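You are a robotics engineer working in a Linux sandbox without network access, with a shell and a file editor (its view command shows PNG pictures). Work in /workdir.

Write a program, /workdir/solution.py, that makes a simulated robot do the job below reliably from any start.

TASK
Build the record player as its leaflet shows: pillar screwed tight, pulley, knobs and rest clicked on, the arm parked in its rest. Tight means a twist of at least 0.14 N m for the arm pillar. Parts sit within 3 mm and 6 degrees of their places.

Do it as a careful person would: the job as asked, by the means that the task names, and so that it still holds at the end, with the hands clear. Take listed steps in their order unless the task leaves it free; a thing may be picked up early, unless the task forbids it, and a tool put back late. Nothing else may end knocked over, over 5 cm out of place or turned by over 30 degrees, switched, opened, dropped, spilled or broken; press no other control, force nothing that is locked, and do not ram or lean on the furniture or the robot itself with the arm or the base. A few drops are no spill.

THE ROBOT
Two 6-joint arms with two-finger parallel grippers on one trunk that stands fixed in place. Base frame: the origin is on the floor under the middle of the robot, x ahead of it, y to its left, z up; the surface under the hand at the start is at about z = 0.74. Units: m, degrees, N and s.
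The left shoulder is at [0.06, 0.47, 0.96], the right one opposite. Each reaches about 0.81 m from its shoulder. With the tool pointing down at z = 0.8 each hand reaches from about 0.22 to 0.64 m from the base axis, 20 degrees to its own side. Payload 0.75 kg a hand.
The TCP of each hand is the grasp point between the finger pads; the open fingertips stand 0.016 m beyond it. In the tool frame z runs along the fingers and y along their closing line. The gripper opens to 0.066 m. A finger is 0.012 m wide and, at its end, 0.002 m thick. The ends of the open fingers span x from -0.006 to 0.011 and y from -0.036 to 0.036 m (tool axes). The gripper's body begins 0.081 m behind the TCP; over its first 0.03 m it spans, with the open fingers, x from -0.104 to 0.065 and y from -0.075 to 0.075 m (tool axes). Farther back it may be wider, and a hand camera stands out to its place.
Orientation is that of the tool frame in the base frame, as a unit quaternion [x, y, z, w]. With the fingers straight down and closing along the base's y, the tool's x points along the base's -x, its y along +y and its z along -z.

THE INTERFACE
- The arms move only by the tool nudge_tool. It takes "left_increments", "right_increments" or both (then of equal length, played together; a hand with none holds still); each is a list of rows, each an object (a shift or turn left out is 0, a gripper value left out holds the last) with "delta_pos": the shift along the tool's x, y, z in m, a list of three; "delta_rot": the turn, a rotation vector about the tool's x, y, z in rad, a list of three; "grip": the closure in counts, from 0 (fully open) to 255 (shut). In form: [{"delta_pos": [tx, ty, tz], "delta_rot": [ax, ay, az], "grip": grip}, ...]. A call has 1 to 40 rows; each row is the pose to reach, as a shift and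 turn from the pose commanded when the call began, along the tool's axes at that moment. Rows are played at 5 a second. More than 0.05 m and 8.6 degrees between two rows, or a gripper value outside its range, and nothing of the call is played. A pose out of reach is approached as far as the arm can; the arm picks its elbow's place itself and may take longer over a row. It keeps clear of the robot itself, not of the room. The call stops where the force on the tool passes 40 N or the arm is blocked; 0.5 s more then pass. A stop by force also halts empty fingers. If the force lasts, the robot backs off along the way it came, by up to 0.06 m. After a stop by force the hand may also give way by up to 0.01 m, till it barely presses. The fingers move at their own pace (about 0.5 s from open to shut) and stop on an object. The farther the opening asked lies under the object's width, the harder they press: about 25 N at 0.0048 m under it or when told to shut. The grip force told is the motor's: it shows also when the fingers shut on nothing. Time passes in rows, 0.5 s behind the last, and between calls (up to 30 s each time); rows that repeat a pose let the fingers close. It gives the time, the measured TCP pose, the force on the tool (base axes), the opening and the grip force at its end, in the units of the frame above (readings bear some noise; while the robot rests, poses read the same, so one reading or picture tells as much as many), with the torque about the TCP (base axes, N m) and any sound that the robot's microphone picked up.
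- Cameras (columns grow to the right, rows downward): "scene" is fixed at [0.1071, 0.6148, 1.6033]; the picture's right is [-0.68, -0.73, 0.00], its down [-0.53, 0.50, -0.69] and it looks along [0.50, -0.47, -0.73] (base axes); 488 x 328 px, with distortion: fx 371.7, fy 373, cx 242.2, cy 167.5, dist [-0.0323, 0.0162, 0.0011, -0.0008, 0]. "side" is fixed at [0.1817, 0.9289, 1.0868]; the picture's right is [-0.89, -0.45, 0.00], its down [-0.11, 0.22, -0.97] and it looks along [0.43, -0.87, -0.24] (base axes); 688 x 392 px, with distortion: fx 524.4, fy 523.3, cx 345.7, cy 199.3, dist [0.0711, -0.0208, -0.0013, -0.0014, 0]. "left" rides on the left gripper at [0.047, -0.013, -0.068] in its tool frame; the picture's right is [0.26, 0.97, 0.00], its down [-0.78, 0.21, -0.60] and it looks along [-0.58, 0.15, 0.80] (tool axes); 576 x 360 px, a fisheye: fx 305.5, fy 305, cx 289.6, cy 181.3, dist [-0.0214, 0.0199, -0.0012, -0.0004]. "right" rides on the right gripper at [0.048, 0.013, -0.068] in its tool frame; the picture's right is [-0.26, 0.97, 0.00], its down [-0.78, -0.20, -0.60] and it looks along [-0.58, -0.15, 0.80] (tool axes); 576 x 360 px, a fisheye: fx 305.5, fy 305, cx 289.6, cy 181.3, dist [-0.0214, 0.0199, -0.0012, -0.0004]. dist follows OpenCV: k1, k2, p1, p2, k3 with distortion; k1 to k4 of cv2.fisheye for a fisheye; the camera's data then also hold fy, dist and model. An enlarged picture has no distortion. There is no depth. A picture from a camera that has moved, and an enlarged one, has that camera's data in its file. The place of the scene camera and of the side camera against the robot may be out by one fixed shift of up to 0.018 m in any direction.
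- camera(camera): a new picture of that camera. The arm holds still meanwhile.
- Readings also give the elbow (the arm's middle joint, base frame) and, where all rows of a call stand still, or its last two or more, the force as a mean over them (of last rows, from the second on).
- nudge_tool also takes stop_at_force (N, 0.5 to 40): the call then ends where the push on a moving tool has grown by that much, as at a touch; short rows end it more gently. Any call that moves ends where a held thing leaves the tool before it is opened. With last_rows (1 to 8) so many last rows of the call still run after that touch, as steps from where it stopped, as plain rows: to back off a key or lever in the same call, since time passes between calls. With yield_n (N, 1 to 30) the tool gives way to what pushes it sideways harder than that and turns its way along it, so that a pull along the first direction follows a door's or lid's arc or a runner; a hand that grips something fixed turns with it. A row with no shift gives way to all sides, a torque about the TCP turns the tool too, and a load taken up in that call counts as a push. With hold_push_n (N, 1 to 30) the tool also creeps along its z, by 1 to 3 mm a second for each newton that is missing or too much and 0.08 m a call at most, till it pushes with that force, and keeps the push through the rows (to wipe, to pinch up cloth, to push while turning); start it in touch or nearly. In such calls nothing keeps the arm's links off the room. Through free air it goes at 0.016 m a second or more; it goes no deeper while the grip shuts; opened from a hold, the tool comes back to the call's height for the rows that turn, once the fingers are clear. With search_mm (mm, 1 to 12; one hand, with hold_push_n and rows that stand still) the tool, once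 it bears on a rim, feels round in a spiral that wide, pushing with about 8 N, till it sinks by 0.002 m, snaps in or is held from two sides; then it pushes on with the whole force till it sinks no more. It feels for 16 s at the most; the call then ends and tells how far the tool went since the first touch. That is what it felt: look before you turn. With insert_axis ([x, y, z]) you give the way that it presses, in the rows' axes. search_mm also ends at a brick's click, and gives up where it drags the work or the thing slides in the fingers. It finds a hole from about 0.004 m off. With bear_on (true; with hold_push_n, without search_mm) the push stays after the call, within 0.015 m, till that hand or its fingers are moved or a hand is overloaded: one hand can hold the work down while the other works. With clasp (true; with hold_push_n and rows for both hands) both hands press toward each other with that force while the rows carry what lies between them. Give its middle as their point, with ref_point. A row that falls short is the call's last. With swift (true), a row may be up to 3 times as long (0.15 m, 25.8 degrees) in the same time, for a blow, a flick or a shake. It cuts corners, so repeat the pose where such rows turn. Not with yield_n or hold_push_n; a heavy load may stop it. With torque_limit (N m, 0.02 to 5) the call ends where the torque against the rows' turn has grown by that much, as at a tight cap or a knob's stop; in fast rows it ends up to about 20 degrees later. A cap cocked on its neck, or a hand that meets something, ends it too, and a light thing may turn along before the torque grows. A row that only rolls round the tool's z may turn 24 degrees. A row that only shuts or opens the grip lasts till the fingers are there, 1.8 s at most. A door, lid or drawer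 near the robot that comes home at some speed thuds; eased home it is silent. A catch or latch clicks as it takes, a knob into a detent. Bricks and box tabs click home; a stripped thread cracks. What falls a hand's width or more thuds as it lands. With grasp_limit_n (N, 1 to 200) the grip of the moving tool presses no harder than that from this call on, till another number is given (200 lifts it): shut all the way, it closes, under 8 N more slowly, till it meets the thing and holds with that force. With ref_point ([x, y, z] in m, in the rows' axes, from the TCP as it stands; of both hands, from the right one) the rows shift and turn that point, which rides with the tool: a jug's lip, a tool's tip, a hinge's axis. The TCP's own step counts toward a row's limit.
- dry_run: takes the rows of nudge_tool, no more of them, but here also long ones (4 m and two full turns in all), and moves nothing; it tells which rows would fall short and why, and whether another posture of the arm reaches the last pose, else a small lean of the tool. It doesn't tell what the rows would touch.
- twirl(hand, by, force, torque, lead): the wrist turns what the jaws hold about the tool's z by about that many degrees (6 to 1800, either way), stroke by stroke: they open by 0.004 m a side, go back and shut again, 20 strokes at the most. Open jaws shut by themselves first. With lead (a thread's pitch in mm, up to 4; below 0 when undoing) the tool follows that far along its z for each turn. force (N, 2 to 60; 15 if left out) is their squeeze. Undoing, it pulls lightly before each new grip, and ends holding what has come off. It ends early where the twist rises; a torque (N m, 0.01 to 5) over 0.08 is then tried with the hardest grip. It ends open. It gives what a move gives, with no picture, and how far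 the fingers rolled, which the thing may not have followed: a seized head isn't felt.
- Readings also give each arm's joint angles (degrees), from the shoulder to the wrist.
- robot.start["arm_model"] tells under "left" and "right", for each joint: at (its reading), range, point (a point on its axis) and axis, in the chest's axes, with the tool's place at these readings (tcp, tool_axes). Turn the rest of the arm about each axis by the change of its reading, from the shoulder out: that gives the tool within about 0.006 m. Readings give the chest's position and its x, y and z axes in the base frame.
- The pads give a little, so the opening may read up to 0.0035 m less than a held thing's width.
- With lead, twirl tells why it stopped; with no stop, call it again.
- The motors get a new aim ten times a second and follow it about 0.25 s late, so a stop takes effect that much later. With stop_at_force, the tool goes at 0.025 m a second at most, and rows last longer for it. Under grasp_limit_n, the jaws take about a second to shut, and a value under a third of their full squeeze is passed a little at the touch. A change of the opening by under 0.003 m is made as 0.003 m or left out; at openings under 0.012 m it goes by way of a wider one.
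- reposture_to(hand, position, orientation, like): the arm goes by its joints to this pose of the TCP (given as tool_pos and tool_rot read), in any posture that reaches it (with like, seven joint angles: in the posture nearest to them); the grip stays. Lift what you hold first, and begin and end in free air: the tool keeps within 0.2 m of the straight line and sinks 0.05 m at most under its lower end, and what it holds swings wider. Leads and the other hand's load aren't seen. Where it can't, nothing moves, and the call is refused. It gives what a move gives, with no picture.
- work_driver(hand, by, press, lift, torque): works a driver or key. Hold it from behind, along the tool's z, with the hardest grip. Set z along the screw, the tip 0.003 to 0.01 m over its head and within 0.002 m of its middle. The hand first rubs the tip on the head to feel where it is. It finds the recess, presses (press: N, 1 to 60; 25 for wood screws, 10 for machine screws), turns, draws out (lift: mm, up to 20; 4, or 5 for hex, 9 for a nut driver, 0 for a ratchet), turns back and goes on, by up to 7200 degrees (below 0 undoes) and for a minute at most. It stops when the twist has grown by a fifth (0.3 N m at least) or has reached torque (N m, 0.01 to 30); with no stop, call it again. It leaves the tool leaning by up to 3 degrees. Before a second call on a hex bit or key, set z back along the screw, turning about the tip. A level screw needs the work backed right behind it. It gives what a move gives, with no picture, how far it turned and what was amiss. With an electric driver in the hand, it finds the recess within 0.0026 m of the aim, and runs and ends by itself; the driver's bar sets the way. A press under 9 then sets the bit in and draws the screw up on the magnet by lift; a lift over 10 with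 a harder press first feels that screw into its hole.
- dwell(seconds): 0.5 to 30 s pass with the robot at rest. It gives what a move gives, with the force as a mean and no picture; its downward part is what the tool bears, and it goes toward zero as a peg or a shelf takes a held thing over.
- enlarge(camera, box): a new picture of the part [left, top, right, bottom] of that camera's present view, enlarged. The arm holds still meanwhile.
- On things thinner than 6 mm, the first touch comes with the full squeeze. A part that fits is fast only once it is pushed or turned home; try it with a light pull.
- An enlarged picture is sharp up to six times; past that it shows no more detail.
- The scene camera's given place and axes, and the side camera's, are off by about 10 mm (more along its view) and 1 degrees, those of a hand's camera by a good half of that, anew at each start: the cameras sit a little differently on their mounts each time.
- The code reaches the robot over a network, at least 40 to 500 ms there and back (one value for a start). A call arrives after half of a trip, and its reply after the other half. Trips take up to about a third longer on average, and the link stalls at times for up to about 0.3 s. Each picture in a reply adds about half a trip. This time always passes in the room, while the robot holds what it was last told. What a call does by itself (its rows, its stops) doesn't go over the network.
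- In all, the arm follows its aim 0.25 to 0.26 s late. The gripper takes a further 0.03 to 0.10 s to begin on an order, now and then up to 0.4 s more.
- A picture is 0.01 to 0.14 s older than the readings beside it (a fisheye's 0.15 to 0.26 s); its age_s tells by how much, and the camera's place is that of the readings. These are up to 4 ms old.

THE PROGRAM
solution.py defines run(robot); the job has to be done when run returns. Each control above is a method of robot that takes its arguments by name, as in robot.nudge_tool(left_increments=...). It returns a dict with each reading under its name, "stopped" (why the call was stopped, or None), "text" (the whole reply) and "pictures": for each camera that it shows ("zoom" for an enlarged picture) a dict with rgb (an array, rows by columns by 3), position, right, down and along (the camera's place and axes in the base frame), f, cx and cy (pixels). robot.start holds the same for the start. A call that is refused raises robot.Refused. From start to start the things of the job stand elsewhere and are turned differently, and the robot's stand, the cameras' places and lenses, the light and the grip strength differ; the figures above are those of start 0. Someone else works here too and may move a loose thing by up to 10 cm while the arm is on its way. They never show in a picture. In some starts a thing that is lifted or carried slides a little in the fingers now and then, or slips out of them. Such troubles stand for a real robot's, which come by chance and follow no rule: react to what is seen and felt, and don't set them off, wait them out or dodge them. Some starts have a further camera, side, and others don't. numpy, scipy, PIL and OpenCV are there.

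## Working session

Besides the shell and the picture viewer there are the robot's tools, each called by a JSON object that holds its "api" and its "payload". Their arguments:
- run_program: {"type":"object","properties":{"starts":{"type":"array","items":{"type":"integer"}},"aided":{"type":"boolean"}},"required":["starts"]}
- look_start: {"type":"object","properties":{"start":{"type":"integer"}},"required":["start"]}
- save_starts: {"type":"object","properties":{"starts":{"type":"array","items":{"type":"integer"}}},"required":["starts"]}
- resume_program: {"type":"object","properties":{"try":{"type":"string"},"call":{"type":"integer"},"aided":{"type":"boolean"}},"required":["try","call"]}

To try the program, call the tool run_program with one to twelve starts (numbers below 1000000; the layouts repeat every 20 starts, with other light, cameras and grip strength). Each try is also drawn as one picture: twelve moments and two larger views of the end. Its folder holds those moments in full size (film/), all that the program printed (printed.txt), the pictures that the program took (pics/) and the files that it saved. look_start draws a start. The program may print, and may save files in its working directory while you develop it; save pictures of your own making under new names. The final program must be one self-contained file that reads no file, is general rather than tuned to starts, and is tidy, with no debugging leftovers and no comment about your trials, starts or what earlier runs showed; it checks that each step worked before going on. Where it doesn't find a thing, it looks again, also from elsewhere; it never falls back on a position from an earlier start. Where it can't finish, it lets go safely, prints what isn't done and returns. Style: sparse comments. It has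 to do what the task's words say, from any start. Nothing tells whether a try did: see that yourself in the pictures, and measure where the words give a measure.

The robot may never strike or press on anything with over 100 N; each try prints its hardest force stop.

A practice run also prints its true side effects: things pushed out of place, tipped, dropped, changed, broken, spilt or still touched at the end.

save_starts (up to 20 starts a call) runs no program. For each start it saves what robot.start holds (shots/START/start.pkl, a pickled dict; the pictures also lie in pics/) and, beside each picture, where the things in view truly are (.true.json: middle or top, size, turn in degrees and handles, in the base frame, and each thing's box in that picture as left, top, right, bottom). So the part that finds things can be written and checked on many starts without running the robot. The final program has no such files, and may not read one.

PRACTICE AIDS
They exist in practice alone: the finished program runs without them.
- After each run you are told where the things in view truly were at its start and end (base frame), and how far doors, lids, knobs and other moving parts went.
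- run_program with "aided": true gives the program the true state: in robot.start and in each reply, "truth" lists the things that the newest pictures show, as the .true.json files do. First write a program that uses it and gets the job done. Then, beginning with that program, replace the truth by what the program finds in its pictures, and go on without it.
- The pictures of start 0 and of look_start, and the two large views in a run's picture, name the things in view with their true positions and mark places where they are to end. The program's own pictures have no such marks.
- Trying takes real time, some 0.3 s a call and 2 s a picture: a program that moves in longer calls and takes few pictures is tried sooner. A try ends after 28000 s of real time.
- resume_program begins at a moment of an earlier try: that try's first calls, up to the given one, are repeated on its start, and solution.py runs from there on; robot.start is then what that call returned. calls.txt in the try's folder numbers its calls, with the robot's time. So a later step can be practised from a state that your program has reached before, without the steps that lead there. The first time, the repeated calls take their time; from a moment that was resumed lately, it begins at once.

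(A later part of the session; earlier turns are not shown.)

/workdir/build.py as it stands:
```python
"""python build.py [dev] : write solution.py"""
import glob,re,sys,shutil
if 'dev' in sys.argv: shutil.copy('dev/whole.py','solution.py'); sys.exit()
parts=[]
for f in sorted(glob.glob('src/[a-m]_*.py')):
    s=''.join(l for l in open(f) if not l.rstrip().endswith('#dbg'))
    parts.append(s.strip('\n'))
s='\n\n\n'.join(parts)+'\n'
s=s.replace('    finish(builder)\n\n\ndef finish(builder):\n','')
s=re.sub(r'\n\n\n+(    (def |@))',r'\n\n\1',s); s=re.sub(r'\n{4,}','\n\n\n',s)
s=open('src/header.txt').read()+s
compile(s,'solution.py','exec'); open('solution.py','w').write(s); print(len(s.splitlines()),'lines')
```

```bash
cd /workdir && cat src/j_hands.py src/k_fit.py
```

```text
class Hands(Eyes):
    """Taking things and putting them down."""

    def seize(self, move, shape, pose, middle, radius, relief, sunk=0.0):
        """Come up to something, look once more, and shut the fingers on it. Gives its pose."""
        arm, wide = move.arm, min(FULL_OPENING, move.opening + 0.022)
        mapped = shifted(pose @ move.approach, sunk * EZ)
        backs = np.array([frame(None, -d * EZ) for d in np.arange(0.032, 0.09, 0.01)])
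        clear = relief.clearance(mapped @ backs, np.vstack([finger_cloud(wide), body_cloud(wide)]), 8 * MM) > 0.012
        self.go(arm, pose @ move.approach @ backs[clear.argmax()], wide)
        view = arm.zoom(apply(pose, middle), radius + 0.008)
        found, met = track([view], shape, pose, middle, 0.006, 2)
        L('pregrasp met %.2f'%met,dpose(pose,found),show(view,[(shape,found)],'pre')) #dbg
        if met < 0.5:
            raise Trouble("what the hand was to take is not there")
        tool, roomy = found @ move.approach, np.isfinite(relief.crowding(mapped, move.opening + 2 * GAP))
        arm.grip(min(FULL_OPENING, move.opening + (2.2 if roomy else 0.4) * GAP) if move.width else 0)
        arrived = arm.feed(tool, tool[:3, 2], slow=4 * MM, stride=2.5 * MM)
        L('at grasp',arrived,dpose(tool,arm.pose)) #dbg
        if not arrived and arm.miss(tool) @ tool[:3, 2] > 3.5 * MM:
            raise Trouble("the fingers are blocked")
        self.clench(arm, move.width)
        return found

    @staticmethod
    def clench(arm, width):
        arm.grip(0)
        if abs(arm.grip(0) + MM - width) > 2.5 * MM:
            raise Trouble("the grasp has missed")

    def pick(self, thing, move):
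        arm, part, relief = move.arm, thing.part, self.relief(thing)
        sunk = (self.grounded(thing, relief) - thing.pose)[2, 3]
        thing.pose = self.seize(move, part.shape, thing.pose, part.middle, part.radius, relief, sunk)
        astray = arm.miss(thing.pose @ move.approach) @ arm.pose[:3, :3] * (1, 0, 1)
        arm.load, arm.pinch, arm.held = thing, move.width, shifted(inv(move.grasp), astray)
        if not self.threaded(thing):
            ensure(arm.bear(shifted(arm.pose, 0.03 * EZ), EZ, 5 * (part is PLATTER)))
            arm.tare()
            self.gauge(arm)

    def gauge(self, arm):
        """Measure how the load sits in the fingers; it can only have slid and turned between the pads."""
        part, pads = arm.load.part, frame(None, PINCH)
        view = arm.zoom(apply(arm.pose @ arm.held, part.middle), part.radius + 0.008)
        shape, best = Shape().add(part.shape, inv(pads) @ arm.held), (None, 0)
        for doubt, degrees in ((0.003, 0), (0.009, 0), (0.009, 12), (0.009, -12), (0.009, 25), (0.009, -25)):
            guess = view.tool @ pads @ frame(turn(EY, degrees))
            shifts = grid(doubt, 0.5 * MM, guess[:3, [0, 2]].T)
            start = shifted(guess, shifts[scan(view, shape, guess, shifts, 3).argmax()])
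            fit = refine([view], shape, start, (14, 10, 8, 6, 4), ((doubt / 3, 0.5 * MM, doubt / 3), (2, 4, 2)), anchor=guess)
            best = max(best, fit, key=lambda fit: fit[1])
            if best[1] > 0.68:
                break
        L('held met %.2f'%best[1],dpose(view.tool@pads,best[0]) if best[1] else '','w',arm['width'],show(view,[(shape,best[0] if best[1] else view.tool@pads),(finger_edges(arm.pinch),view.tool)],'held')) #dbg
        if best[1] < 0.45 or not self.holds(arm):
            raise Trouble(f"the {part.name} has slipped")
        arm.held = inv(view.tool) @ best[0] @ inv(pads) @ arm.held

    @staticmethod
    def holds(arm):
        return arm["width"] > arm.pinch - 4 * MM

    def lay(self, arm, end):
        """Put the load down, by feel."""
        self.go(arm, shifted(end @ inv(arm.held), 0.022 * EZ))
        self.gauge(arm)
        self.lower(arm, end)

    def lower(self, arm, end):
        arm.feed(shifted(end @ inv(arm.held), -8 * MM * EZ), -EZ, apply(arm.held, arm.load.part.middle), slow=0.013)
        self.release(arm)

    def shed(self, arm):
        """Put the load down on a free place, lying as it lay; failing that, on what is below it."""
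        thing, relief = arm.load, self.relief(arm.load)
        lay = thing.part.lying(thing.pose[:3, :3])
        ends = np.array([frame(spun[:3, :3], spot) @ lay for spot in self.spots(thing.part, relief) for spun in spins(24)] + [thing.pose])
        tools = frame(None, 2 * MM * EZ) @ ends @ inv(arm.held)
        cost = arm.strain(tools) + relief.crowding(tools, arm.pinch + 2 * GAP) + 2 * norm(tools[:, :3, 3] - arm.pose[:3, 3], axis=1)
        try:
            self.go(arm, shifted(tools[np.r_[cost[:-1], 99].argmin()], 0.02 * EZ))
        except Trouble as trouble:
            print(trouble)
        self.lower(arm, shifted(arm.pose @ arm.held, -relief.clearance(arm.pose, arm.cloud()) * EZ))

    def release(self, arm):
        """Ease off, open and draw back."""
        arm.relax()
        relief, width = self.relief(arm.load), float(arm["width"]) + MM
        if arm.load is not None:
            arm.load.pose, arm.load = arm.pose @ arm.held, None
        roomy = np.isfinite(relief.crowding(shifted(arm.pose, 3 * MM * EZ), width + 4 * GAP))
        if width > 3 * MM:
            arm.grip(min(FULL_OPENING, width + (4.2 if roomy else 2.4) * GAP))
        back = -arm.pose[:3, 2]
        arm.bear(shifted(arm.pose, 0.035 * back), back, 0)

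    def take(self, thing, plan):
        """Measure a thing and pick it up for the move that plan() then gives."""
        arm = self.nearest_arm(thing.middle)
        self.locate(arm, thing)
        move = plan()
        if move.arm is not arm:
            self.locate(move.arm, thing)
            move = plan()
        self.pick(thing, move)
        return move
TIGHT, THREAD = 0.2, 7.8 * MM


class Fitter(Hands):
    """Putting parts onto the plinth."""

    def peeks(self, arm, tool, target):
        """Two poses near a tool pose from which the camera sees a target past the load."""
        relief = self.relief(arm.load)
        shifts = np.array([(x, y, z) for x, y in grid(0.15, 0.025)[:, :2] for z in (0.012, 0.03, 0.05)])
        poses = np.array([shifted(tool, shift) for shift in shifts])
        cost = arm.strain(poses) + norm(shifts, axis=1) / 0.03 + np.where(relief.clearance(poses, arm.cloud(), 0.012) > 0.014, 0, np.inf)
        seen = arm.sees(apply(inv(tool), target + 5 * MM * AXES - shifts[:, None]), arm.pinch, (25, 25, 550, 335))
        eyes = (poses @ arm.mount)[:, :3, 3]
        rays = unit(eyes - target)
        cost += 12 * (1 - seen.mean(1)) + 6 * relief.hides(target + 4 * MM * EZ, eyes)
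        pairs = cost[:, None] + cost + np.maximum(0, 22 - np.degrees(np.arccos(np.clip(rays @ rays.T, -1, 1)))) / 3
        if not np.isfinite(pairs.min()):
            raise Trouble("the place cannot be seen")
        return sorted(poses[list(np.unravel_index(pairs.argmin(), pairs.shape))], key=lambda pose: -apart(pose, tool)[0])

    def aim(self, arm, seat):
        """Measure the host from near where the hand will work, and the load once more; gives the host's pose."""
        part = arm.load.part
        host, mouth = self.host(part), seat[:3, 3] - part.way * part.depth
        target = seat[:3, 3] if part is TONE_ARM else mouth
        close, wide = [], []
        for pose in self.peeks(arm, host @ frame(seat[:3, :3], mouth) @ inv(arm.held), apply(host, target)):
            self.go(arm, pose)
            close.append(arm.zoom(apply(host, target), 0.032))
            wide.append(arm.view(WIDE))
            for view in (close[-1], wide[-1]):
                view.block([(solid, view.tool @ arm.held, 1.5 * MM) for solid in part.shape.solids])
        self.gauge(arm)
        plain = self.refit_plinth(wide)
        host, near = self.host(part), (self.built() if part.host is None else part.host.shape).around(target, 0.03)
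        pose, met = track(close, near, host, target, 0.005, 0.15 if part.host is None else 1)
        L('aim met %.2f'%met,mm(apply(pose,target)-apply(host,target)),dpose(host,pose),[show(v,[(near,pose)],'aim') for v in close]) #dbg
        if met < (0.45 if plain else 0.6):
            raise Trouble(f"the place for the {part.name} does not show")
        return pose

    def refit_plinth(self, views):
        shape = self.built()
        pose = refine(views, shape, self.plinth, (8, 6, 4, 3, 2), (0.002, 0.5))[0]
        met = np.mean([refine([view], shape, pose, (3, 2), (0.3 * MM, 0.1))[1] for view in views])
        L('plinth met %.2f'%met,dpose(self.plinth,pose),[show(v,[(shape,pose)],'plinth') for v in views[:1]]) #dbg
        if met > 0.42:
            self.place_plinth(pose)
        return met > 0.42

    def enter(self, arm, home, way, depth, lead_in):
        """Bring the load's mouth over its pin and feel it on; tell whether it went."""
        mouth, across = arm.held[:3, 3], swing(EZ, way * np.sign(way[2] + 1e-9))
        self.go(arm, shifted(home, -way * (depth + 0.014)))
        for x, y in ((0, 0), (1, 0), (-0.5, 0.87), (-0.5, -0.87)):
            line = shifted(home, across @ (x, y, 0) * 1.3 * MM)
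            arm.feed(shifted(line, -way * (depth - lead_in - MM)), way, mouth, slow=lead_in + 6 * MM)
            self.where(arm,home,way,'  fed') #dbg
            for force in (2, 4):
                left = arm.miss(line, mouth) @ way
                if left > depth - lead_in:
                    ensure(arm.bear(shifted(line, -way * (left - MM)), way, force, mouth, stir=1.2 * MM))
                    self.where(arm,home,way,'  stirred') #dbg
            miss = arm.miss(home, mouth)
            if miss @ way < depth - lead_in and norm(np.cross(miss, way)) < 3 * MM:
                return True
            ensure(arm.bear(shifted(line, -way * (depth + 0.01)), -way, 0, mouth))
        return False

    def push_home(self, arm, home, way, mouth, forces, clicks, give=3 * MM):
        """Push along the line on which a part went on, harder and harder, till it clicks or is home; tell whether it did.
        The work may give way by so much."""
        miss = arm.miss(home, mouth)
        line, arm.heard = shifted(home, way * (miss @ way) - miss), ""
        for force in forces:
            for _ in range(12):
                left = arm.miss(line, mouth) @ way
                goal = shifted(line, -way * max(0, left - 3 * MM)) if left > 0 else arm.pose
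                stopped = arm.bear(goal, way, force, mouth, stir=0.5 * MM * (force == 6 and left > 4 * MM))
                self.where(arm,home,way,'  push %d'%force,mouth) #dbg
                now = arm.miss(line, mouth) @ way
                if "snap" in arm.heard or stopped or now < -give:
                    return "snap" in arm.heard or (not clicks and now < 1.5 * MM)
                if left - now < MM:
                    break
            if force >= 6 and not clicks and now < 1.5 * MM:
                return True
        return False

    def press(self, thing, seat):
        """Press a part that sits on its pin with the shut fingertips; tell whether it clicked."""
        part, relief, way = thing.part, self.relief(thing), -self.plinth[:3, 2]
        grasps = part.spins[:, None] @ np.array([g[0] for g in pinches((0, 0, part.crown), EX, 0, 0)])
        grasps = grasps[grasps[..., 2, 2] < -0.75]
        tools = thing.pose @ grasps
        cost = np.array([arm.strain(tools) for arm in self.arms]) + 10 * (1 + grasps[:, 2, 2]) + relief.crowding(tools, 0)
        if not np.isfinite(cost.min()):
            raise Stuck(thing)
        i, g = np.unravel_index(cost.argmin(), cost.shape)
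        arm, short = self.arms[i], self.misfit(thing, seat)[0]
        thing.pose = self.seize(Move(arm, grasps[g], 0, grasps[g], 0, thing.pose, True), part.shape, thing.pose, part.middle, part.radius, relief)
        done = self.push_home(arm, shifted(thing.pose @ grasps[g], (short + 2 * MM) * way), way, TIP, (6, *range(13, 42, 4)), True, 0.016)
        self.release(arm)
        return arm, done

    def where(self,a,home,way,tag,p=None): #dbg
        m=a.miss(home,a.held[:3,3] if p is None else p); L(tag,'left',mm(m@way),'side',mm(m-way*(m@way)),'ang %.1f'%apart(home,a.pose)[1],'F',a['force'],'T',a['torque'],'w',a['width'],a.heard,self.robot.n) #dbg

    def strokes(self, arm, axis, tool, relief):
        """How far the hand on the pillar can turn back, and forward, about an axis."""
        turned = axis @ np.array([frame(turn(EZ, -a)) for a in np.arange(-330, 331, 10)]) @ inv(axis) @ tool
        free = (arm.strain(turned) < 1.2) & np.isfinite(relief.crowding(frame(None, 2 * MM * EZ) @ turned, 0.022 + 3 * GAP))
        smooth = np.abs(np.diff(arm.joints(turned)[0][:, 5])) < 40
        return 10 * np.cumprod(free[32::-1] & smooth[32::-1]).sum(), 10 * np.cumprod(free[34:] & smooth[33:]).sum()

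    def screw(self, arm, axis, height):
        """Turn the pillar down its stud from a height, stroke by stroke, till the twist rises; tell whether it did."""
        relief, stops, spun = self.relief(arm.load), 0, heading((inv(axis) @ arm.pose @ arm.held)[:3, 0])

        def tool(spun, height):
            return axis @ frame(turn(EZ, spun), max(height, 0) * EZ) @ inv(arm.held)

        while height > -3 * LEAD:
            back, forward = self.strokes(arm, axis, tool(spun, height), relief)
            L('  stroke h',mm(height),back,forward,dpose(tool(spun,height),arm.pose),'T',arm['torque'],'F',arm['force'],'w',arm['width'],arm.heard,self.robot.n) #dbg
            if forward >= 30:
                fast = (height - 1.2 * MM) / LEAD * 360
                turns = np.arange(0, min(forward, fast) + 1, 8.0) if fast > 30 else np.arange(0, forward + 1, 4.0)
                path = [tool(spun - a, height - a / 360 * LEAD) for a in turns[1:]]
                stopped = arm.follow(path, -2 * axis[:3, 2], arm.held[:3, 3], torque_limit=TIGHT)
                turned = turns[-1] if not stopped else (spun + 10 - heading((inv(axis) @ arm.pose @ arm.held)[:3, 0])) % 360 - 10
                spun, height, stops = spun - turned, height - turned / 360 * LEAD, bool(stopped) * (1 + stops * (turned < 12))
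                L('   stop',stopped,'by %.1f'%turned,'h',mm(height),'T',arm['torque']) if stopped else 0 #dbg
                if stops == 2 or not self.holds(arm):
                    return self.holds(arm)
                if stopped:
                    arm.relax()
            elif back >= 30:
                arm.relax()
                arm.grip(arm.pinch + 4 * GAP)
                ensure(arm.follow([tool(spun + a, height) for a in np.linspace(0, back, back // 8 + 2)[1:]]))
                spun += back
                for _ in range(4):
                    if norm(arm.miss(tool(spun, height))) > MM:
                        ensure(arm.correct(tool(spun, height)))
                self.clench(arm, arm.pinch)
            else:
                break
        return False

    def mount(self, arm, seat):
        """Put the load into a seat on its host and let go; tell whether it was felt to go home."""
        thing, part = arm.load, arm.load.part
        if self.threaded(thing):
            way, short = self.host(part)[:3, :3] @ part.way, self.misfit(thing, seat)[0]
            home, axis = shifted(arm.pose, short * way), frame(self.plinth[:3, :3], thing.pose[:3, 3] + short * way)
        else:
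            if part is PILLAR:
                axis = self.plinth @ seat
                seat = seat @ frame(turn(EZ, self.strokes(arm, axis, shifted(axis @ inv(arm.held), 7 * MM * EZ), self.relief(thing))[0] - 10))
            for _ in range(2):
                host = self.aim(arm, seat)
                home, way, axis, short = host @ seat @ inv(arm.held), host[:3, :3] @ part.way, host @ seat, THREAD
                if self.enter(arm, home, way, part.depth, 1.5 * MM if part is PILLAR else 3 * MM):
                    break
            else:
                raise Trouble(f"the {part.name} does not go onto its place")
        checkpoint(self,'entered') #dbg
        if part is PILLAR:
            done = self.screw(arm, axis, short)
        else:
            done = self.push_home(arm, home, way, arm.held[:3, 3], (2, 4, 6, 9, 13, 17, 21, 25, 29) if part.clicks else (2, 4, 6, 9, 12, 15), part.clicks)
        self.release(arm)
        return done

    def inspect(self, arm, thing, seat, within=3 * MM):
        """Look whether a part is in its seat, and note it as fitted or loose."""
        wide, thing.seat = [], None
        self.locate(arm, thing, wide)
        if not self.refit_plinth(wide):
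            self.find_plinth(arm)
        short, beside, turned = self.misfit(thing, seat)
        L('SEAT',thing.part.name,'short',mm(short),'beside',mm(beside),'%.1f deg'%turned,mm((inv(self.host(thing.part))@thing.pose)[:3,3]-seat[:3,3])) #dbg
        if abs(short) < within and beside < 4.5 * MM and turned < 5:
            self.settle_in(thing, seat)
        return thing.seat is not None

    def carry(self, thing, seat):
        """Bring a loose part to its seat, changing the grasp on the way where need be; gives the arm and whether it went home."""
        part = thing.part
        for _ in range(5):
            move = self.take(thing, lambda: self.plan(thing, (self.host(part) @ seat)[None], self.host(part)[:3, :3] @ part.run_up))
            if move.final:
                checkpoint(self,'picked') #dbg
                return move.arm, self.mount(move.arm, inv(self.host(part)) @ move.end)
            if part is TONE_ARM and move.end[2, 3] > PLATE:
                self.mount(move.arm, inv(self.plinth) @ move.end)
            else:
                self.lay(move.arm, move.end)
            checkpoint(self,'staged') #dbg
        raise Trouble(f"the {part.name} does not come to lie as it should")

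    def fit(self, thing, seat):
        part = thing.part
        arm, done = self.press(thing, seat) if part.clicks and self.threaded(thing) else self.carry(thing, seat)
        if done and part.clicks:
            self.settle_in(thing, seat)
        elif not self.inspect(arm, thing, seat, 3 * MM if done else 2 * MM) or (not done and (part.clicks or part is PILLAR)):
            thing.seat = None
            raise Trouble(f"the {part.name} is not home")
```

```bash
cd /workdir && cat src/i_eyes.py src/l_haul.py
```

```text
def haunting(ghosts, part, place):
    return sum(ghost.part is part and norm(ghost.middle - place) < 0.035 for ghost in ghosts)


class Eyes(Bench):
    """Moving the hands about, and finding things with their cameras."""

    def __init__(self, robot):
        readings = dict(robot.start)
        super().__init__([Arm(robot, side, readings) for side in ("left", "right")])
        self.robot, self.active = robot, None

    def nearest_arm(self, point):
        return min(self.arms, key=lambda arm: norm(arm.shoulder - point))

    def park(self, arm):
        self.go(arm, frame(turn(EZ, -20 * arm.sign) @ DOWN, (0.33, 0.42 * arm.sign, 1.0)))
        self.active = None

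    def go(self, arm, pose, opening=None):
        """Travel to a pose over everything on the table, once the other arm is out of the way."""
        if self.active not in (None, arm):
            self.park(self.active)
        self.active = arm
        for _ in range(3):
            ensure(arm.follow(route(arm, pose, arm.cloud(), self.relief(arm.load), 0.865 if arm.load is None else 0.805), grip=opening))
            L('     feed go',dpose(pose,arm.pose),arm.sag) #dbg
            if max(np.divide(apart(arm.pose, pose), (0.02, 4))) < 1:
                return arm.tare()
            L('  resync',dpose(pose,arm.pose)) #dbg
            arm.command, arm.slack = arm.read(), np.zeros(6)
        raise Trouble("the arm does not get where it is sent")

    def overlook(self, arm, point, distance, yaw=0, tilt=15):
        """The tool pose nearest a wanted yaw and tilt from which a point shows at some distance, or None."""
        poses, tilts, yaws = viewpoints(arm, point, distance)
        cost = 3 * arm.strain(poses) + ((yaws - yaw) / 30) ** 2 + ((tilts - tilt) / 20) ** 2
        cost[self.relief(arm.load).clearance(poses, arm.cloud(), 0.03) < 0.04] = np.inf
        return poses[cost.argmin()] if np.isfinite(cost.min()) else None

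    def wide_view(self, arm, pose):
        self.go(arm, pose, None if arm.load else FULL_OPENING)
        view = arm.view(WIDE)
        if arm.green is None:
            arm.green = board_green([view])
            arm.seat_error = fit_fingers(arm, [view])[0]
            arm.place(view)
        return view

    def find_plinth(self, arm, degrees=90):
        """Look for the plinth as a whole, where it was and then elsewhere; gives the picture that shows it."""
        shape, face = self.built(), PLATE_AND_PLATTER if self.fitted(PLATTER) else PLATE_SLAB
        for tries, (shift, yaw) in enumerate(itertools.product(((0, 0), (0, 0.15), (0, -0.15), (-0.12, 0), (0.12, 0)), (0, 60 * arm.sign))):
            guess = shifted(self.plinth, (*shift, 0))
            pose = self.overlook(arm, guess[:3, 3], 0.33, yaw)
            if pose is not None:
                view = self.wide_view(arm, pose)
                pose, met = fit_plinth(view, shape, guess, 0.15, degrees, face)
                L('find plinth met %.2f'%met,dpose(self.plinth,pose),show(view,[(shape,pose)],'find')) #dbg
                if met > max(0.47, 0.55 - 0.02 * tries):
                    self.place_plinth(pose)
                    return view
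        raise Trouble("the plinth is not to be found")

    def orient(self):
        """Find the board and the plinth, and calibrate both arms on the plinth; gives the pictures taken."""
        for arm in self.arms:
            self.park(arm)
        scene = View(self.robot.camera(camera="scene")["pictures"]["scene"])
        scene.green = board_green([scene])
        self.board = spot_board(scene)
        scene.block([(LEAFLET.solids[0], self.board, 0)])
        self.plinth = spot(scene, PLATE_SLAB, frame(None, (0.52, 0, PLATE)), 0.3, 90)
        sightings, seats, taken = [], {}, {}
        for arm in sorted(self.arms, key=lambda arm: norm(arm.shoulder - self.plinth[:3, 3])):
            views = taken[arm] = [self.find_plinth(arm)]
            seats[arm] = arm.seat_error
            sightings.append((arm, views[0], inv(views[0].pose) @ self.plinth))
            for yaw, tilt, distance in ((-60, 30, 0.27), (-120, 10, 0.3), (60, 30, 0.27), (120, 10, 0.3), (0, 0, 0.26)):
                self.plinth = solve_offsets(sightings, self.plinth, seats)
                pose = self.overlook(arm, self.plinth[:3, 3], distance, yaw, tilt)
                if pose is not None:
                    views.append(self.wide_view(arm, pose))
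                    pose, met = fit_plinth(views[-1], PLINTH, self.plinth, 0.06, 5)
                    L(arm.side,len(views),'met %.2f'%met,dpose(self.plinth,pose)) #dbg
                    if met > 0.58:
                        sightings.append((arm, views[-1], inv(views[-1].pose) @ pose))
            arm.green, seats[arm] = board_green(views), fit_fingers(arm, views)[0]
            self.plinth = solve_offsets(sightings, self.plinth, seats)
        views = [arm.place(view) for arm in taken for view in taken[arm]]
        self.board = fit_board(views, self.board, self.plinth)
        L('plinth',dpose(np.eye(4),self.plinth),'board',dpose(np.eye(4),self.board),[a.offsets.round(1) for a in self.arms]) #dbg
        return views

    def screen(self, view, without=None):
        """Let the known things in a picture hide what lies behind them."""
        reach = np.arange(0.03, 0.7, 0.01)
        axis, spread = view.pose[:3, 3] + np.outer(reach, view.pose[:3, 2]), norm(view.centre / view.focal)
        known = {id(solid) + pose.sum() for solid, pose, _ in view.blockers}
        view.block([(solid, pose, -0.8 * MM) for shape, pose in self.placed(without)[1:] for solid in shape.solids if solid.paint != "green"
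                    and id(solid) + pose.sum() not in known and (solid.gap(apply(inv(pose), axis)) < reach * spread + 0.005).any()])
        return view

    def survey(self, views=(), near=None):
        """Look over the table, from new places each time, until no part is missing."""
        relief, views = self.relief(), list(views)
        cells = (0.52, 0, 0) + grid(0.72, 0.02)
        cells[:, 2] = relief.under(cells)
        cells = cells[(np.abs(cells[:, 0] - 0.52) < 0.31) & (cells[:, 2] < PLATE + 0.01)] + 0.004 * EZ
        worth = np.exp(-(self.off_board(cells) / 0.09) ** 2) if near is None else np.exp(-(norm(cells - near, axis=1) / 0.13) ** 2)
        options, seen = [], []
        for x, y, yaw in itertools.product((0.3, 0.42, 0.54, 0.66), np.arange(-0.55, 0.6, 0.1), (-45, 0, 45)):
            arm = self.nearest_arm((x, y, 0))
            poses, tilts, _ = viewpoints(arm, np.array((x, y, BOARD_TOP)), 0.34, yaws=(yaw,))
            cost = arm.strain(poses) + ((tilts - 15) / 25) ** 2 + np.where(relief.clearance(poses, OPEN_HAND, 0.03) > 0.04, 0, np.inf)
            if np.isfinite(cost.min()):
                options.append((arm, poses[cost.argmin()]))
                seen.append(self.coverage(*options[-1], cells, relief))
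        for view in views:
            worth *= 1 - 0.5 * self.coverage(view.arm, view.tool, cells, relief)
        worth += 0.004
        for count in (8, 5, 5, 6, 6) if near is None else (2, 3, 6, 6):
            batch = []
            for _ in range(count):
                k = (np.array(seen) @ worth).argmax()
                batch.append(options.pop(k))
                worth *= 1 - 0.7 * seen.pop(k)
            side = (self.active or self.arms[0]).sign
            views += [self.wide_view(*option) for option in sorted(batch, key=lambda o: (o[0].sign != side, o[1][1, 3] * -o[0].sign))]
            if not self.things:
                self.board = fit_board(views, self.board, self.plinth)
            known = len(self.ghosts)
            while not all([self.confirm(thing) for thing in self.recognise(views, self.ghosts[known:])]):
                pass
            if not self.missing():
                return

    @staticmethod
    def coverage(arm, tool, cells, relief):
        """How well each place on the ground shows from a tool pose."""
        eye, seen = (tool @ arm.mount)[:3, 3], arm.sees(apply(inv(tool), cells))
        seen[seen] = ~relief.hides(cells[seen], eye)
        return seen * np.clip((unit(eye - cells)[:, 2] - 0.45) / 0.35, 0, 1)

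    def patches(self, view, paint, relief):
        """The patches of a paint that lie on the ground in a picture, as (how well it shows, place, picture)."""
        maps = view.paints()
        count, labels, stats, centres = cv2.connectedComponentsWithStats(cv2.morphologyEx(np.uint8(maps[paint] > 127), cv2.MORPH_OPEN, np.ones((3, 3))))
        ground, found = maps["green"] // 2 + maps["wood"] // 2 + maps["cream"] // 2, []
        for (x, y, w, h, pixels), centre in zip(stats[1:], centres[1:]):
            eye, ray = view.pose[:3, 3], view.ray(centre)
            place = relief.meets(eye, ray, 0.009)
            pixel, box = norm(place - eye) / view.focal[0], np.s_[max(0, y - 8):y + h + 8, max(0, x - 8):x + w + 8]
            area, around = pixels * pixel ** 2, 2 * ground[box].sum() / max(1, maps["open"][box].sum() - 255 * pixels)
            if ray[2] < -0.5 and abs(place[0] - 0.52) < 0.33 and abs(place[1]) < 0.75 and place[2] < PLATE + 0.03 and around > 0.3:
                if 3e-3 < area < 0.03 if paint == "brown" else 4e-5 < area < 3e-3:
                    found.append((area / pixel * -ray[2], place, view))
        return found

    def doubt(self, part, pose):
        """What speaks against a find: lying off the board, or where the part was sought in vain."""
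        place = apply(pose, part.middle)
        return np.interp(self.off_board(place), (0, 0.02, 0.12, 0.3), (0, 0.06, 0.14, 0.4)) + 0.06 * haunting(self.ghosts, part, place)

    def off_board(self, places):
        return norm(np.maximum(np.abs(apply(inv(self.board), places)[..., :2]) - (0.45, 0.19), 0), axis=-1)

    def recognise(self, views, refuted=()):
        """Add the missing parts that show in these pictures; gives those that need a closer look."""
        doubtful = []
        for paint in ("brown", "red", "brass", "black", "pale"):
            parts, fits = [part for part in self.missing() if part.paint == paint], []
            if not parts:
                continue
            relief, reach = self.relief(), max(0.016, 0.7 * max(part.radius for part in parts))
            patches = sorted((patch for view in views for patch in self.patches(self.screen(view), paint, relief)), key=lambda patch: -patch[0])
            for _ in range(len(parts) + 6):
                if patches:
                    place = patches[0][1]
                    best = list(dict.fromkeys(view for _, other, view in patches if norm((other - place)[:2]) < reach))[:2]
                    patches = [patch for patch in patches if norm((patch[1] - place)[:2]) >= reach]
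                    fits += [(part, *identify(best, part, place, reach, 3), best) for part in parts]
            L(paint,[(p.name[-4:],round(s,2),len(b)) for p,_,s,b in sorted(fits,key=lambda f:-f[2]) if s>0.4]) #dbg
            for part, pose, score, best in sorted(fits, key=lambda fit: self.doubt(*fit[:2]) - fit[2]):
                thing = Thing(part, frame(turn(EY, 45)))
                thing.put(pose)
                merit = min(score - 0.04, score - self.doubt(part, pose)) - haunting(refuted, part, thing.middle)
                if merit > 0.5 and part in self.missing() and all(norm(t.middle - thing.middle) > 0.012 for t in self.things):
                    self.things.append(thing)
                    doubtful += [thing] * int(merit < 0.72 or len(best) < 2 or paint in ("black", "pale"))
                    L(' found',part.name,mm(thing.middle),'tilt %.0f'%angle(thing.pose[:3,2],EZ),'%.2f'%score,show(best[0],[(part.shape,pose)],part.name)) #dbg
        return doubtful

    def confirm(self, thing):
        """Look closely at a find, and drop it if it is none."""
        try:
            self.locate(self.nearest_arm(thing.middle), thing, expected=False)
        except Lost:
            self.things.remove(thing)
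            self.ghosts.append(thing)
        return thing in self.things

    def standpoints(self, arm, thing):
        """Two poses that show a thing closely from well apart."""
        relief, point = self.relief(thing), thing.middle
        poses, _, yaw = (np.concatenate(x) for x in zip(*[viewpoints(arm, point, d + 1.3 * thing.part.radius) for d in (0.125, 0.2)]))
        eyes = (poses @ arm.mount)[:, :3, 3]
        rays = unit(eyes - point)
        cost = arm.strain(poses) + 20 * (rays[:, 2] - 0.85) ** 2 + (yaw / 150) ** 2 + 3 * relief.hides(point, eyes) + 25 * norm(eyes - point, axis=1)
        cost[relief.clearance(poses, OPEN_HAND, 0.02) < 0.022] = np.inf
        pairs = cost[:, None] + cost + 12 * np.maximum(0, rays @ rays.T - 0.72) + ((yaw[:, None] - yaw) / 200) ** 2
        if not np.isfinite(pairs.min()):
            raise Lost(thing)
        return sorted(poses[list(np.unravel_index(pairs.argmin(), pairs.shape))], key=lambda pose: apart(pose, arm.pose)[1])

    def locate(self, arm, thing, wide=None, expected=True):
        """Measure a thing's pose from two sides."""
        part, views = thing.part, []
        for pose in self.standpoints(arm, thing):
            self.go(arm, pose, FULL_OPENING)
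            views.append(self.screen(arm.zoom(thing.middle, part.radius + 0.02), thing))
            if wide is not None:
                wide.append(arm.view(WIDE))
        fits = [identify(views, part, np.r_[thing.middle[:2], lowest(thing.pose, part.cloud)], 0.02),
                likeness(views, part, track(views, part.shape, thing.pose, part.middle, 0.01, 8)[0])]
        pose, score = polish(views, part, *max(fits, key=lambda fit: fit[1]))
        L('locate',part.name,'%.2f'%score,dpose(thing.pose,pose),[show(v,[(part.shape,pose)],part.name) for v in views]) #dbg
        if score < (0.52 if expected and norm(apply(pose, part.middle) - thing.middle) < 6 * MM and part.turned(pose, thing.pose) < 15 else 0.63):
            raise Lost(thing)
        thing.put(pose)
FEET = np.array(list(itertools.product((-0.105, 0.105), (-0.075, 0.075), (0,))))
SEATS = np.array([seat if part.host is None else part.host.seats[0] @ seat for part, seat in STEPS])
WORKPLACES = np.array([[seat[:3, 3], seat[:3, 3] + part.run_up + (part.host is not None) * part.middle] for seat, (part, _) in zip(SEATS, STEPS)])
Handle = collections.namedtuple("Handle", "point width folds step fitted cost")
HANDLES = [Handle(np.array(point) * MM, width * MM, *rest) for point, width, *rest in (
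    ((*BEARING, 1), 16.4, 24, 4, False, 0), ((*IDLER_PIN, 2), 6, 24, 1, False, 0.6), ((*KNOB_SHAFTS[0], 0), 6, 24, 2, False, 0.8),
    ((*KNOB_SHAFTS[1], 0), 6, 24, 3, False, 0.8), ((*STUD, 0), 8, 24, 5, False, 0.6), ((*PEG, 0), 5.1, 4, 6, False, 2.5), ((*BEARING, 26), 38.2, 24, 4, True, 0.6))]
Pull = collections.namedtuple("Pull", "gain handle path blockers climbs")


def flat(poses, points):
    """Points as seen in the frame of each of many poses, in plan."""
    return ((points - poses[..., None, :3, 3]) @ poses[..., :3, :3])[..., :2]


class Hauler(Fitter):
    """Drawing the plinth along, so that the hands reach its places."""

    def done(self, index):
        return any(norm(thing.seat[:3, 3] - SEATS[index, :3, 3]) < 0.012 for thing in self.fitted(STEPS[index][0]))

    @staticmethod
    def slides(start, point):
        """The plinth's poses, each centimetre, when a point of it is pulled in each of many directions."""
        ways = 0.01 * spins(24)[:, :3, 0]
        poses = [np.tile(start, (len(ways), 1, 1))]
        for _ in range(26):
            across = np.cross(EZ, poses[-1][:, :3, :3] @ (point * (1, 1, 0)))
            turned = 1.3 * (across * ways).sum(1) / (0.129 ** 2 + 1.69 * (across ** 2).sum(1))
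            pose = poses[-1].copy()
            pose[:, :3, :3] = spin(2, np.degrees(turned)) @ pose[:, :3, :3]
            pose[:, :3, 3] += ways - turned[:, None] * across
            poses.append(pose)
        return np.stack(poses, 1)

    def distances(self, poses, points):
        """How far points of the plinth are from each shoulder, in plan."""
        places = points @ np.swapaxes(poses[..., :3, :3], -1, -2) + poses[..., None, :3, 3]
        return np.array([norm((places - arm.shoulder)[..., :2], axis=-1) for arm in self.arms])

    def hardship(self, poses, index):
        """A cost for how far out the places for this and the later steps lie."""
        far, cost = np.maximum(*(self.distances(poses, WORKPLACES[:, k]) for k in (0, 1))).min(0), 0
        for k in range(index, len(STEPS)):
            own = np.maximum(0, (far[..., k] - 0.56) / 0.014 if STEPS[k][0] is PILLAR else (far[..., k] - 0.61) / 0.028) ** 2
            cost = cost + (8 * np.sqrt(own + 4) - 16 if k == index else 1.5 * np.sqrt(own + 4) - 3)
        return cost

    def footing(self, poses, handle):
        """Along paths of the plinth: a cost for standing over the board's edge, and whether feet have had to climb it."""
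        places = np.vstack([FEET, np.zeros(3)]) @ np.swapaxes(poses[..., :3, :3], -1, -2) + poses[..., None, :3, 3]
        off = (np.abs(apply(inv(self.board), places)[..., :2]) - (0.43, 0.165)).max(-1)
        feet, farthest = off[..., :4], np.maximum.accumulate(off[..., :4], 1)
        climbs = np.maximum.accumulate(((farthest > 0.008) & (feet < np.minimum(0.014, farthest - 0.003))).any(-1), 1)
        lifts = not handle.fitted and unit(FEET[feet[0, 0] > 0.008].sum(0)) @ handle.point > 0.045
        teeters = np.maximum(0, 1 - np.abs(off[..., 4]) / 0.04)
        return 2.5 * (feet.max(-1) > -0.008) + 3 * teeters + np.where(climbs, 2 if lifts else np.inf, 0), climbs

    def pulls(self, start, index, stuck):
        """The best straight pulls by each handle in each direction; gain is what one saves less what it costs."""
        loose = [thing for thing in self.loose() if np.abs(flat(self.plinth, thing.middle[None]) / (0.125, 0.095)).max() > 1]
        edges = [(0.205, y, 0) for y in np.arange(-0.6, 0.6, 0.03)] + [apply(self.board, (x, 0.195, 0)) for x in np.arange(-0.51, -0.08, 0.03)]
        fixed = [apply(self.board, solid.corners[::2]) for solid in BOARD.solids[1:]] + [np.array(edges)]
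        obstacles = [(None, points) for points in fixed] + [(thing, apply(thing.pose, thing.part.cloud[::7])) for thing in loose]
        for handle in HANDLES:
            if self.done(handle.step) != handle.fitted:
                continue
            poses, touched = self.slides(start, handle.point), {}
            cost, climbs = self.footing(poses, handle)
            cost += self.hardship(poses, index)
            for thing, points in obstacles:
                gap = norm(np.maximum(np.abs(flat(poses, points)) - (0.125, 0.095), 0), axis=-1).min(-1)
                hit = touched[thing] = np.maximum.accumulate(gap < np.minimum(gap[:, :1] - 0.002, 0.018), 1)
                crowds = 0 if thing is None else np.maximum(0, 1 - gap / 0.035) * (40 if thing in stuck else 2)
                cost += np.where(hit, np.inf if thing is None or thing in stuck else 5, crowds)
            reach = self.distances(poses, handle.point[None])[..., 0].min(0)
            toll = np.maximum.accumulate(np.maximum(0, (reach - 0.62) / 0.04) ** 2 + np.where(reach > 0.72, np.inf, 0), 1)
            gain = cost[0, 0] - cost - toll - handle.cost - 0.15 * np.arange(poses.shape[1])
            for way, end in {(way, end + least) for least in (2, 4) for way, end in enumerate(gain[:, least:].argmax(1))}:
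                if np.isfinite(gain[way, end]):
                    yield Pull(gain[way, end], handle, poses[way, :end + 1], [thing for thing in loose if touched[thing][way, end]], climbs[way, min(end, 7)])

    def best_pulls(self, index, stuck):
        """Pulls, the best first; while the work would stay too far, each counts with the best series that can follow it."""
        pulls, seen = list(self.pulls(self.plinth, index, stuck)), set()
        series = [(pull.gain, k, pull.path[-1]) for k, pull in enumerate(pulls)]
        while series and len(seen) < 150:
            gain, k, pose = series.pop(np.argmax([gain for gain, _, _ in series]))
            pulls[k] = pulls[k]._replace(gain=max(gain, pulls[k].gain))
            if self.hardship(pose if gain > 0 else self.plinth, index) < 14:
                break
            cell = tuple(np.round([*pose[:2, 3] / 0.015, heading(pose[:3, 0]) / 5]))
            if cell not in seen:
                seen.add(cell)
                series += [(gain + pull.gain - 1, k, pull.path[-1]) for pull in self.pulls(pose, index, stuck) if pull.gain > -25]
        return sorted(pulls, key=lambda pull: -pull.gain)[:12]

    def hold_for(self, handle, path):
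        """The move that takes a handle and draws it along a path, with a finger behind it if that can be; or None."""
        grasps = spins(handle.folds)[:, None] @ np.array([g[0] for g in pinches((0, 0, 0), EX, 0, 4)])
        grasps = grasps[grasps[..., 2, 2] < -0.6]
        grasps[:, :3, 3] += handle.point + np.outer(1.2 * MM - lowest(grasps, finger_cloud(0)), EZ)
        tools, opening = path[[0, -1], None] @ grasps, handle.width + 2 * GAP
        way = unit(apply(path[-1], handle.point) - apply(path[0], handle.point))
        cost = np.array([arm.strain(tools).sum(0) + 0.1 * (arm.joints(tools[0])[0][:, 5] / 90) ** 2 for arm in self.arms])
        cost += 4 * (1 + grasps[:, 2, 2]) + 4 * (1 - (tools[0, :, :3, 1] @ way) ** 2) + self.relief().crowding(frame(None, 2 * MM * EZ) @ tools[0], opening)
        i, g = np.unravel_index(cost.argmin(), cost.shape)
        return Move(self.arms[i], grasps[g], opening, grasps[g], handle.width, path[-1], True) if np.isfinite(cost.min()) else None

    def clear(self, thing, path):
        """Put a part down out of the plinth's way."""
        relief = Relief(self.placed(thing) + [(PLINTH, pose) for pose in path[::-3]])
        move = self.take(thing, lambda: self.plan(thing, self.stages(thing.part, relief, thing.part.lays[:1])[0]))
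        self.lay(move.arm, move.end)

    @staticmethod
    def hoisted(arm, tools):
        """The fingertips' path a little higher up, with the hand leaning so that the shoulder, which is weak at long reach, need not rise."""
        leans = np.arange(-25, 25, 0.5)
        tools = np.array([shifted(tools[0], 5 * MM * EZ)] + [shifted(tool, 0.01 * EZ) for tool in tools])
        options = tools[:, None] @ np.array([about(PINCH, turn(EY, a)) for a in leans])
        q, stretch = arm.joints(options)
        cost = np.maximum(0, arm.joints(arm.pose)[0][1] - q[..., 1]) + 0.03 * np.abs(leans) + 99 * (stretch > 0.602)
        return options[range(len(tools)), cost.argmin(1)]

    def draw(self, move, pull, path):
        """Draw the plinth along a path by a handle; where feet hang over the board's edge, lift them onto it."""
        arm, point, start = move.arm, pull.handle.point, self.plinth
        self.seize(move, self.built().around(point, 0.03), start, point, 0.024, self.relief())
        tools, before = path @ inv(start) @ arm.pose, arm.pose
        way = unit(tools[-1, :3, 3] - tools[0, :3, 3])
        tools = self.hoisted(arm, tools) if pull.climbs else tools[1:]
        stopped = arm.follow(tools, 3 * way + 9 * EZ if pull.climbs else 8 * way)
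        for _ in range(0 if pull.climbs else 3):
            behind = arm.miss(tools[-1]) * (1, 1, 0)
            if not stopped and norm(behind) > 8 * MM and norm(arm["force"][:2]) < 19:
                stopped = arm.correct(shifted(arm.pose, unit(behind) * min(norm(behind), 0.012)), within=MM)
        L('drawn',stopped,'asked',mm(tools[-1][:3,3]-before[:3,3]),'got',mm(arm.pose[:3,3]-before[:3,3]),'skew %.0f tilt %.0f'%(np.degrees(np.arccos(abs(before[:3,1]@way))),angle(before[:3,2],-EZ)),'F',arm['force'],'w',arm['width'],self.robot.n) #dbg
        self.place_plinth(shifted(path[-1], -arm.miss(tools[-1]) * (1, 1, 0)))
        if pull.climbs and not stopped:
            arm.bear(shifted(arm.pose, (before[2, 3] - arm.pose[2, 3]) * EZ), -EZ, 0)
        self.release(arm)
        self.find_plinth(arm, 25)
        L('moved',dpose(start,self.plinth)) #dbg
        return apart(start, self.plinth)[0] > 0.25 * apart(start, path[-1])[0]

    def bring_near(self, index, stuck):
        """Move the plinth for as long as that makes the work easier."""
        for least in [3.5] + [1.5] * 9:
            for pull in self.best_pulls(index, stuck):
                path = pull.path[:6 if pull.climbs else 8]
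                move = self.hold_for(pull.handle, path) if pull.gain > least else None
                if move is not None:
                    break
            else:
                return
            L('PULL',index,'gain %.1f'%pull.gain,mm(pull.handle.point),move.arm.side,mm(pull.path[-1][:2,3]-pull.path[0][:2,3]),'%.0f deg'%wrap(heading(pull.path[-1][:3,0])-heading(pull.path[0][:3,0])),[t.part.name for t in pull.blockers],'climbs'*int(pull.climbs)) #dbg
            if pull.blockers:
                self.clear(pull.blockers[0], pull.path)
            elif not self.draw(move, pull, path):
                raise Trouble("the plinth does not follow")
            checkpoint(self,'drawn') #dbg
```

```bash
cd /workdir && cat dev/whole.py dev/exp.py dev/ed.py && grep -n "^def \|^class \|    def " src/b_vision.py src/f_calib.py src/c_shapes.py
```

```text
exec(open('/workdir/dev/exp.py').read())
whole=run
def run(robot): guarded(lambda: whole(robot))
exec(open('/workdir/dev/p1.py').read().split("if __name__")[0])
def resume(robot,run,n):
    spy=Spy(robot,n); j=load(f'/workdir/runs/{run}/ck_{n}.pkl',spy)
    R=j.arms[0].readings; old=[a.read() for a in j.arms]; R.update(spy.dwell(seconds=0.5))
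    for o,a in zip(old,j.arms): a.command=a.read()@inv(o)@a.command
    return j
def guarded(f):
    try: f()
    except Exception: L('CRASH',traceback.format_exc()[-900:])
def sub(f,a,b):
    f='/workdir/src/'+f; s=open(f).read(); assert a in s,(f,a); open(f,'w').write(s.replace(a,b,1))
def cut(f,a,b,new):
    f='/workdir/src/'+f; s=open(f).read(); i=s.index(a); j=s.index(b,i+1) if b else len(s); open(f,'w').write(s[:i]+new+s[j:])
src/b_vision.py:6:class View:
src/b_vision.py:9:    def __init__(self, picture, pose=None):
src/b_vision.py:20:    def pixel(self, X):
src/b_vision.py:34:    def project(self, points):
src/b_vision.py:37:    def ray(self, uv):
src/b_vision.py:41:    def inside(self, uv, margin=2):
src/b_vision.py:46:    def tones(self, blur):
src/b_vision.py:51:    def grain(self, blur):
src/b_vision.py:58:    def hues(self):
src/b_vision.py:63:    def paints(self):
src/b_vision.py:76:    def block(self, blockers):
src/b_vision.py:90:    def only(self, paint):
src/b_vision.py:97:def sample(image, uv, border=cv2.BORDER_REPLICATE):
src/b_vision.py:103:class Solid:
src/b_vision.py:106:    def __init__(self, corners, paint=None):
src/b_vision.py:112:    def hides(self, eye, points, grow=-0.12 * MM):
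src/b_vision.py:119:    def gap(self, points):
src/b_vision.py:123:class Shape:
src/b_vision.py:126:    def __init__(self, pitch=1.5):
src/b_vision.py:132:    def _edge(self, points, tangents, at, facing=(0, 0, 0)):
src/b_vision.py:138:    def line(self, a, b, at=None, pitch=None, facing=(0, 0, 0)):
src/b_vision.py:144:    def outline(self, corners, at=None, pitch=None):
src/b_vision.py:148:    def ring(self, r, z, at=None, facing=0, pitch=None):
src/b_vision.py:154:    def lathe(self, profile, paint, at=None, rings=None, pitch=None):
src/b_vision.py:167:    def block(self, x, y, z, paint, at=None, edges=True, pitch=None):
src/b_vision.py:174:    def add(self, other, pose):
src/b_vision.py:184:    def around(self, point, radius):
src/b_vision.py:192:    def corners(self):
src/b_vision.py:195:    def edges(self, eye):
src/b_vision.py:210:def visible_edges(view, shape, pose):
src/b_vision.py:227:def find_edges(view, uv, normals, reach, first=False):
src/b_vision.py:245:def edge_jacobian(view, pose, points, uv, normals):
src/b_vision.py:252:def scan(view, shape, pose, shifts, blur):
src/b_vision.py:263:def grid(reach, pitch, axes=(EX, EY)):
src/b_vision.py:268:def refine(views, shape, pose, reaches=(9, 6, 4, 3, 2), doubt=(0.05, 20), first=False, anchor=None):
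src/b_vision.py:294:def search(view, shape, pose, doubt):
src/b_vision.py:305:def crossing(views, points, fallback, doubt):
src/b_vision.py:312:def settle(views, shape, pose, doubt, degrees):
src/b_vision.py:318:def track(views, shape, pose, point, doubt, degrees):
src/b_vision.py:326:def on_level(eye, points, level):
src/b_vision.py:331:def chart(view, paints, centre, half, cell):
src/b_vision.py:338:def match(view, shape, poses, centre, reach):
src/f_calib.py:6:def board_green(views):
src/f_calib.py:13:def spot(view, shape, guess, reach, degrees):
src/f_calib.py:22:def spot_board(scene):
src/f_calib.py:29:def fit_plinth(view, shape, guess, reach, degrees, face=PLATE_SLAB):
src/f_calib.py:45:def fit_fingers(arm, views):
src/f_calib.py:56:def fit_board(views, guess, plinth):
src/f_calib.py:65:def solve_offsets(sightings, plinth, seats):
src/f_calib.py:67:    def misfit(x):
src/c_shapes.py:6:def at(x, y, z=0):
src/c_shapes.py:10:def rim(x, y, pitch):
src/c_shapes.py:16:def plinth_shape():
src/c_shapes.py:19:    def pin(place, r, foot, top, chamfer):
src/c_shapes.py:37:def board_shape():
src/c_shapes.py:46:def box_shape(x, y, z, paint=None):
src/c_shapes.py:52:def bored(s, r, height, top=None):
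src/c_shapes.py:58:def pulley_shape():
src/c_shapes.py:64:def idler_shape():
src/c_shapes.py:72:def knob_shape():
src/c_shapes.py:80:def platter_shape():
src/c_shapes.py:88:def pillar_shape():
src/c_shapes.py:95:def rest_shape():
src/c_shapes.py:106:def tone_arm_shape():
src/c_shapes.py:117:def weight_shape():
src/c_shapes.py:123:def head_shape():
src/c_shapes.py:133:def finger_point(side, width, x, z, outer=False):
src/c_shapes.py:137:def finger_edges(width):
src/c_shapes.py:140:        def p(*where):
src/c_shapes.py:151:def finger_solids(width):
src/c_shapes.py:162:def finger_cloud(width):
src/c_shapes.py:169:def body_cloud(width):
```

```bash
cd /workdir && python build.py && cp solution.py bak/solution_2230.py && python build.py dev && cat solution.py
```

```text
2145 lines
exec(open('/workdir/dev/exp.py').read())
whole=run
def run(robot): guarded(lambda: whole(robot))
```

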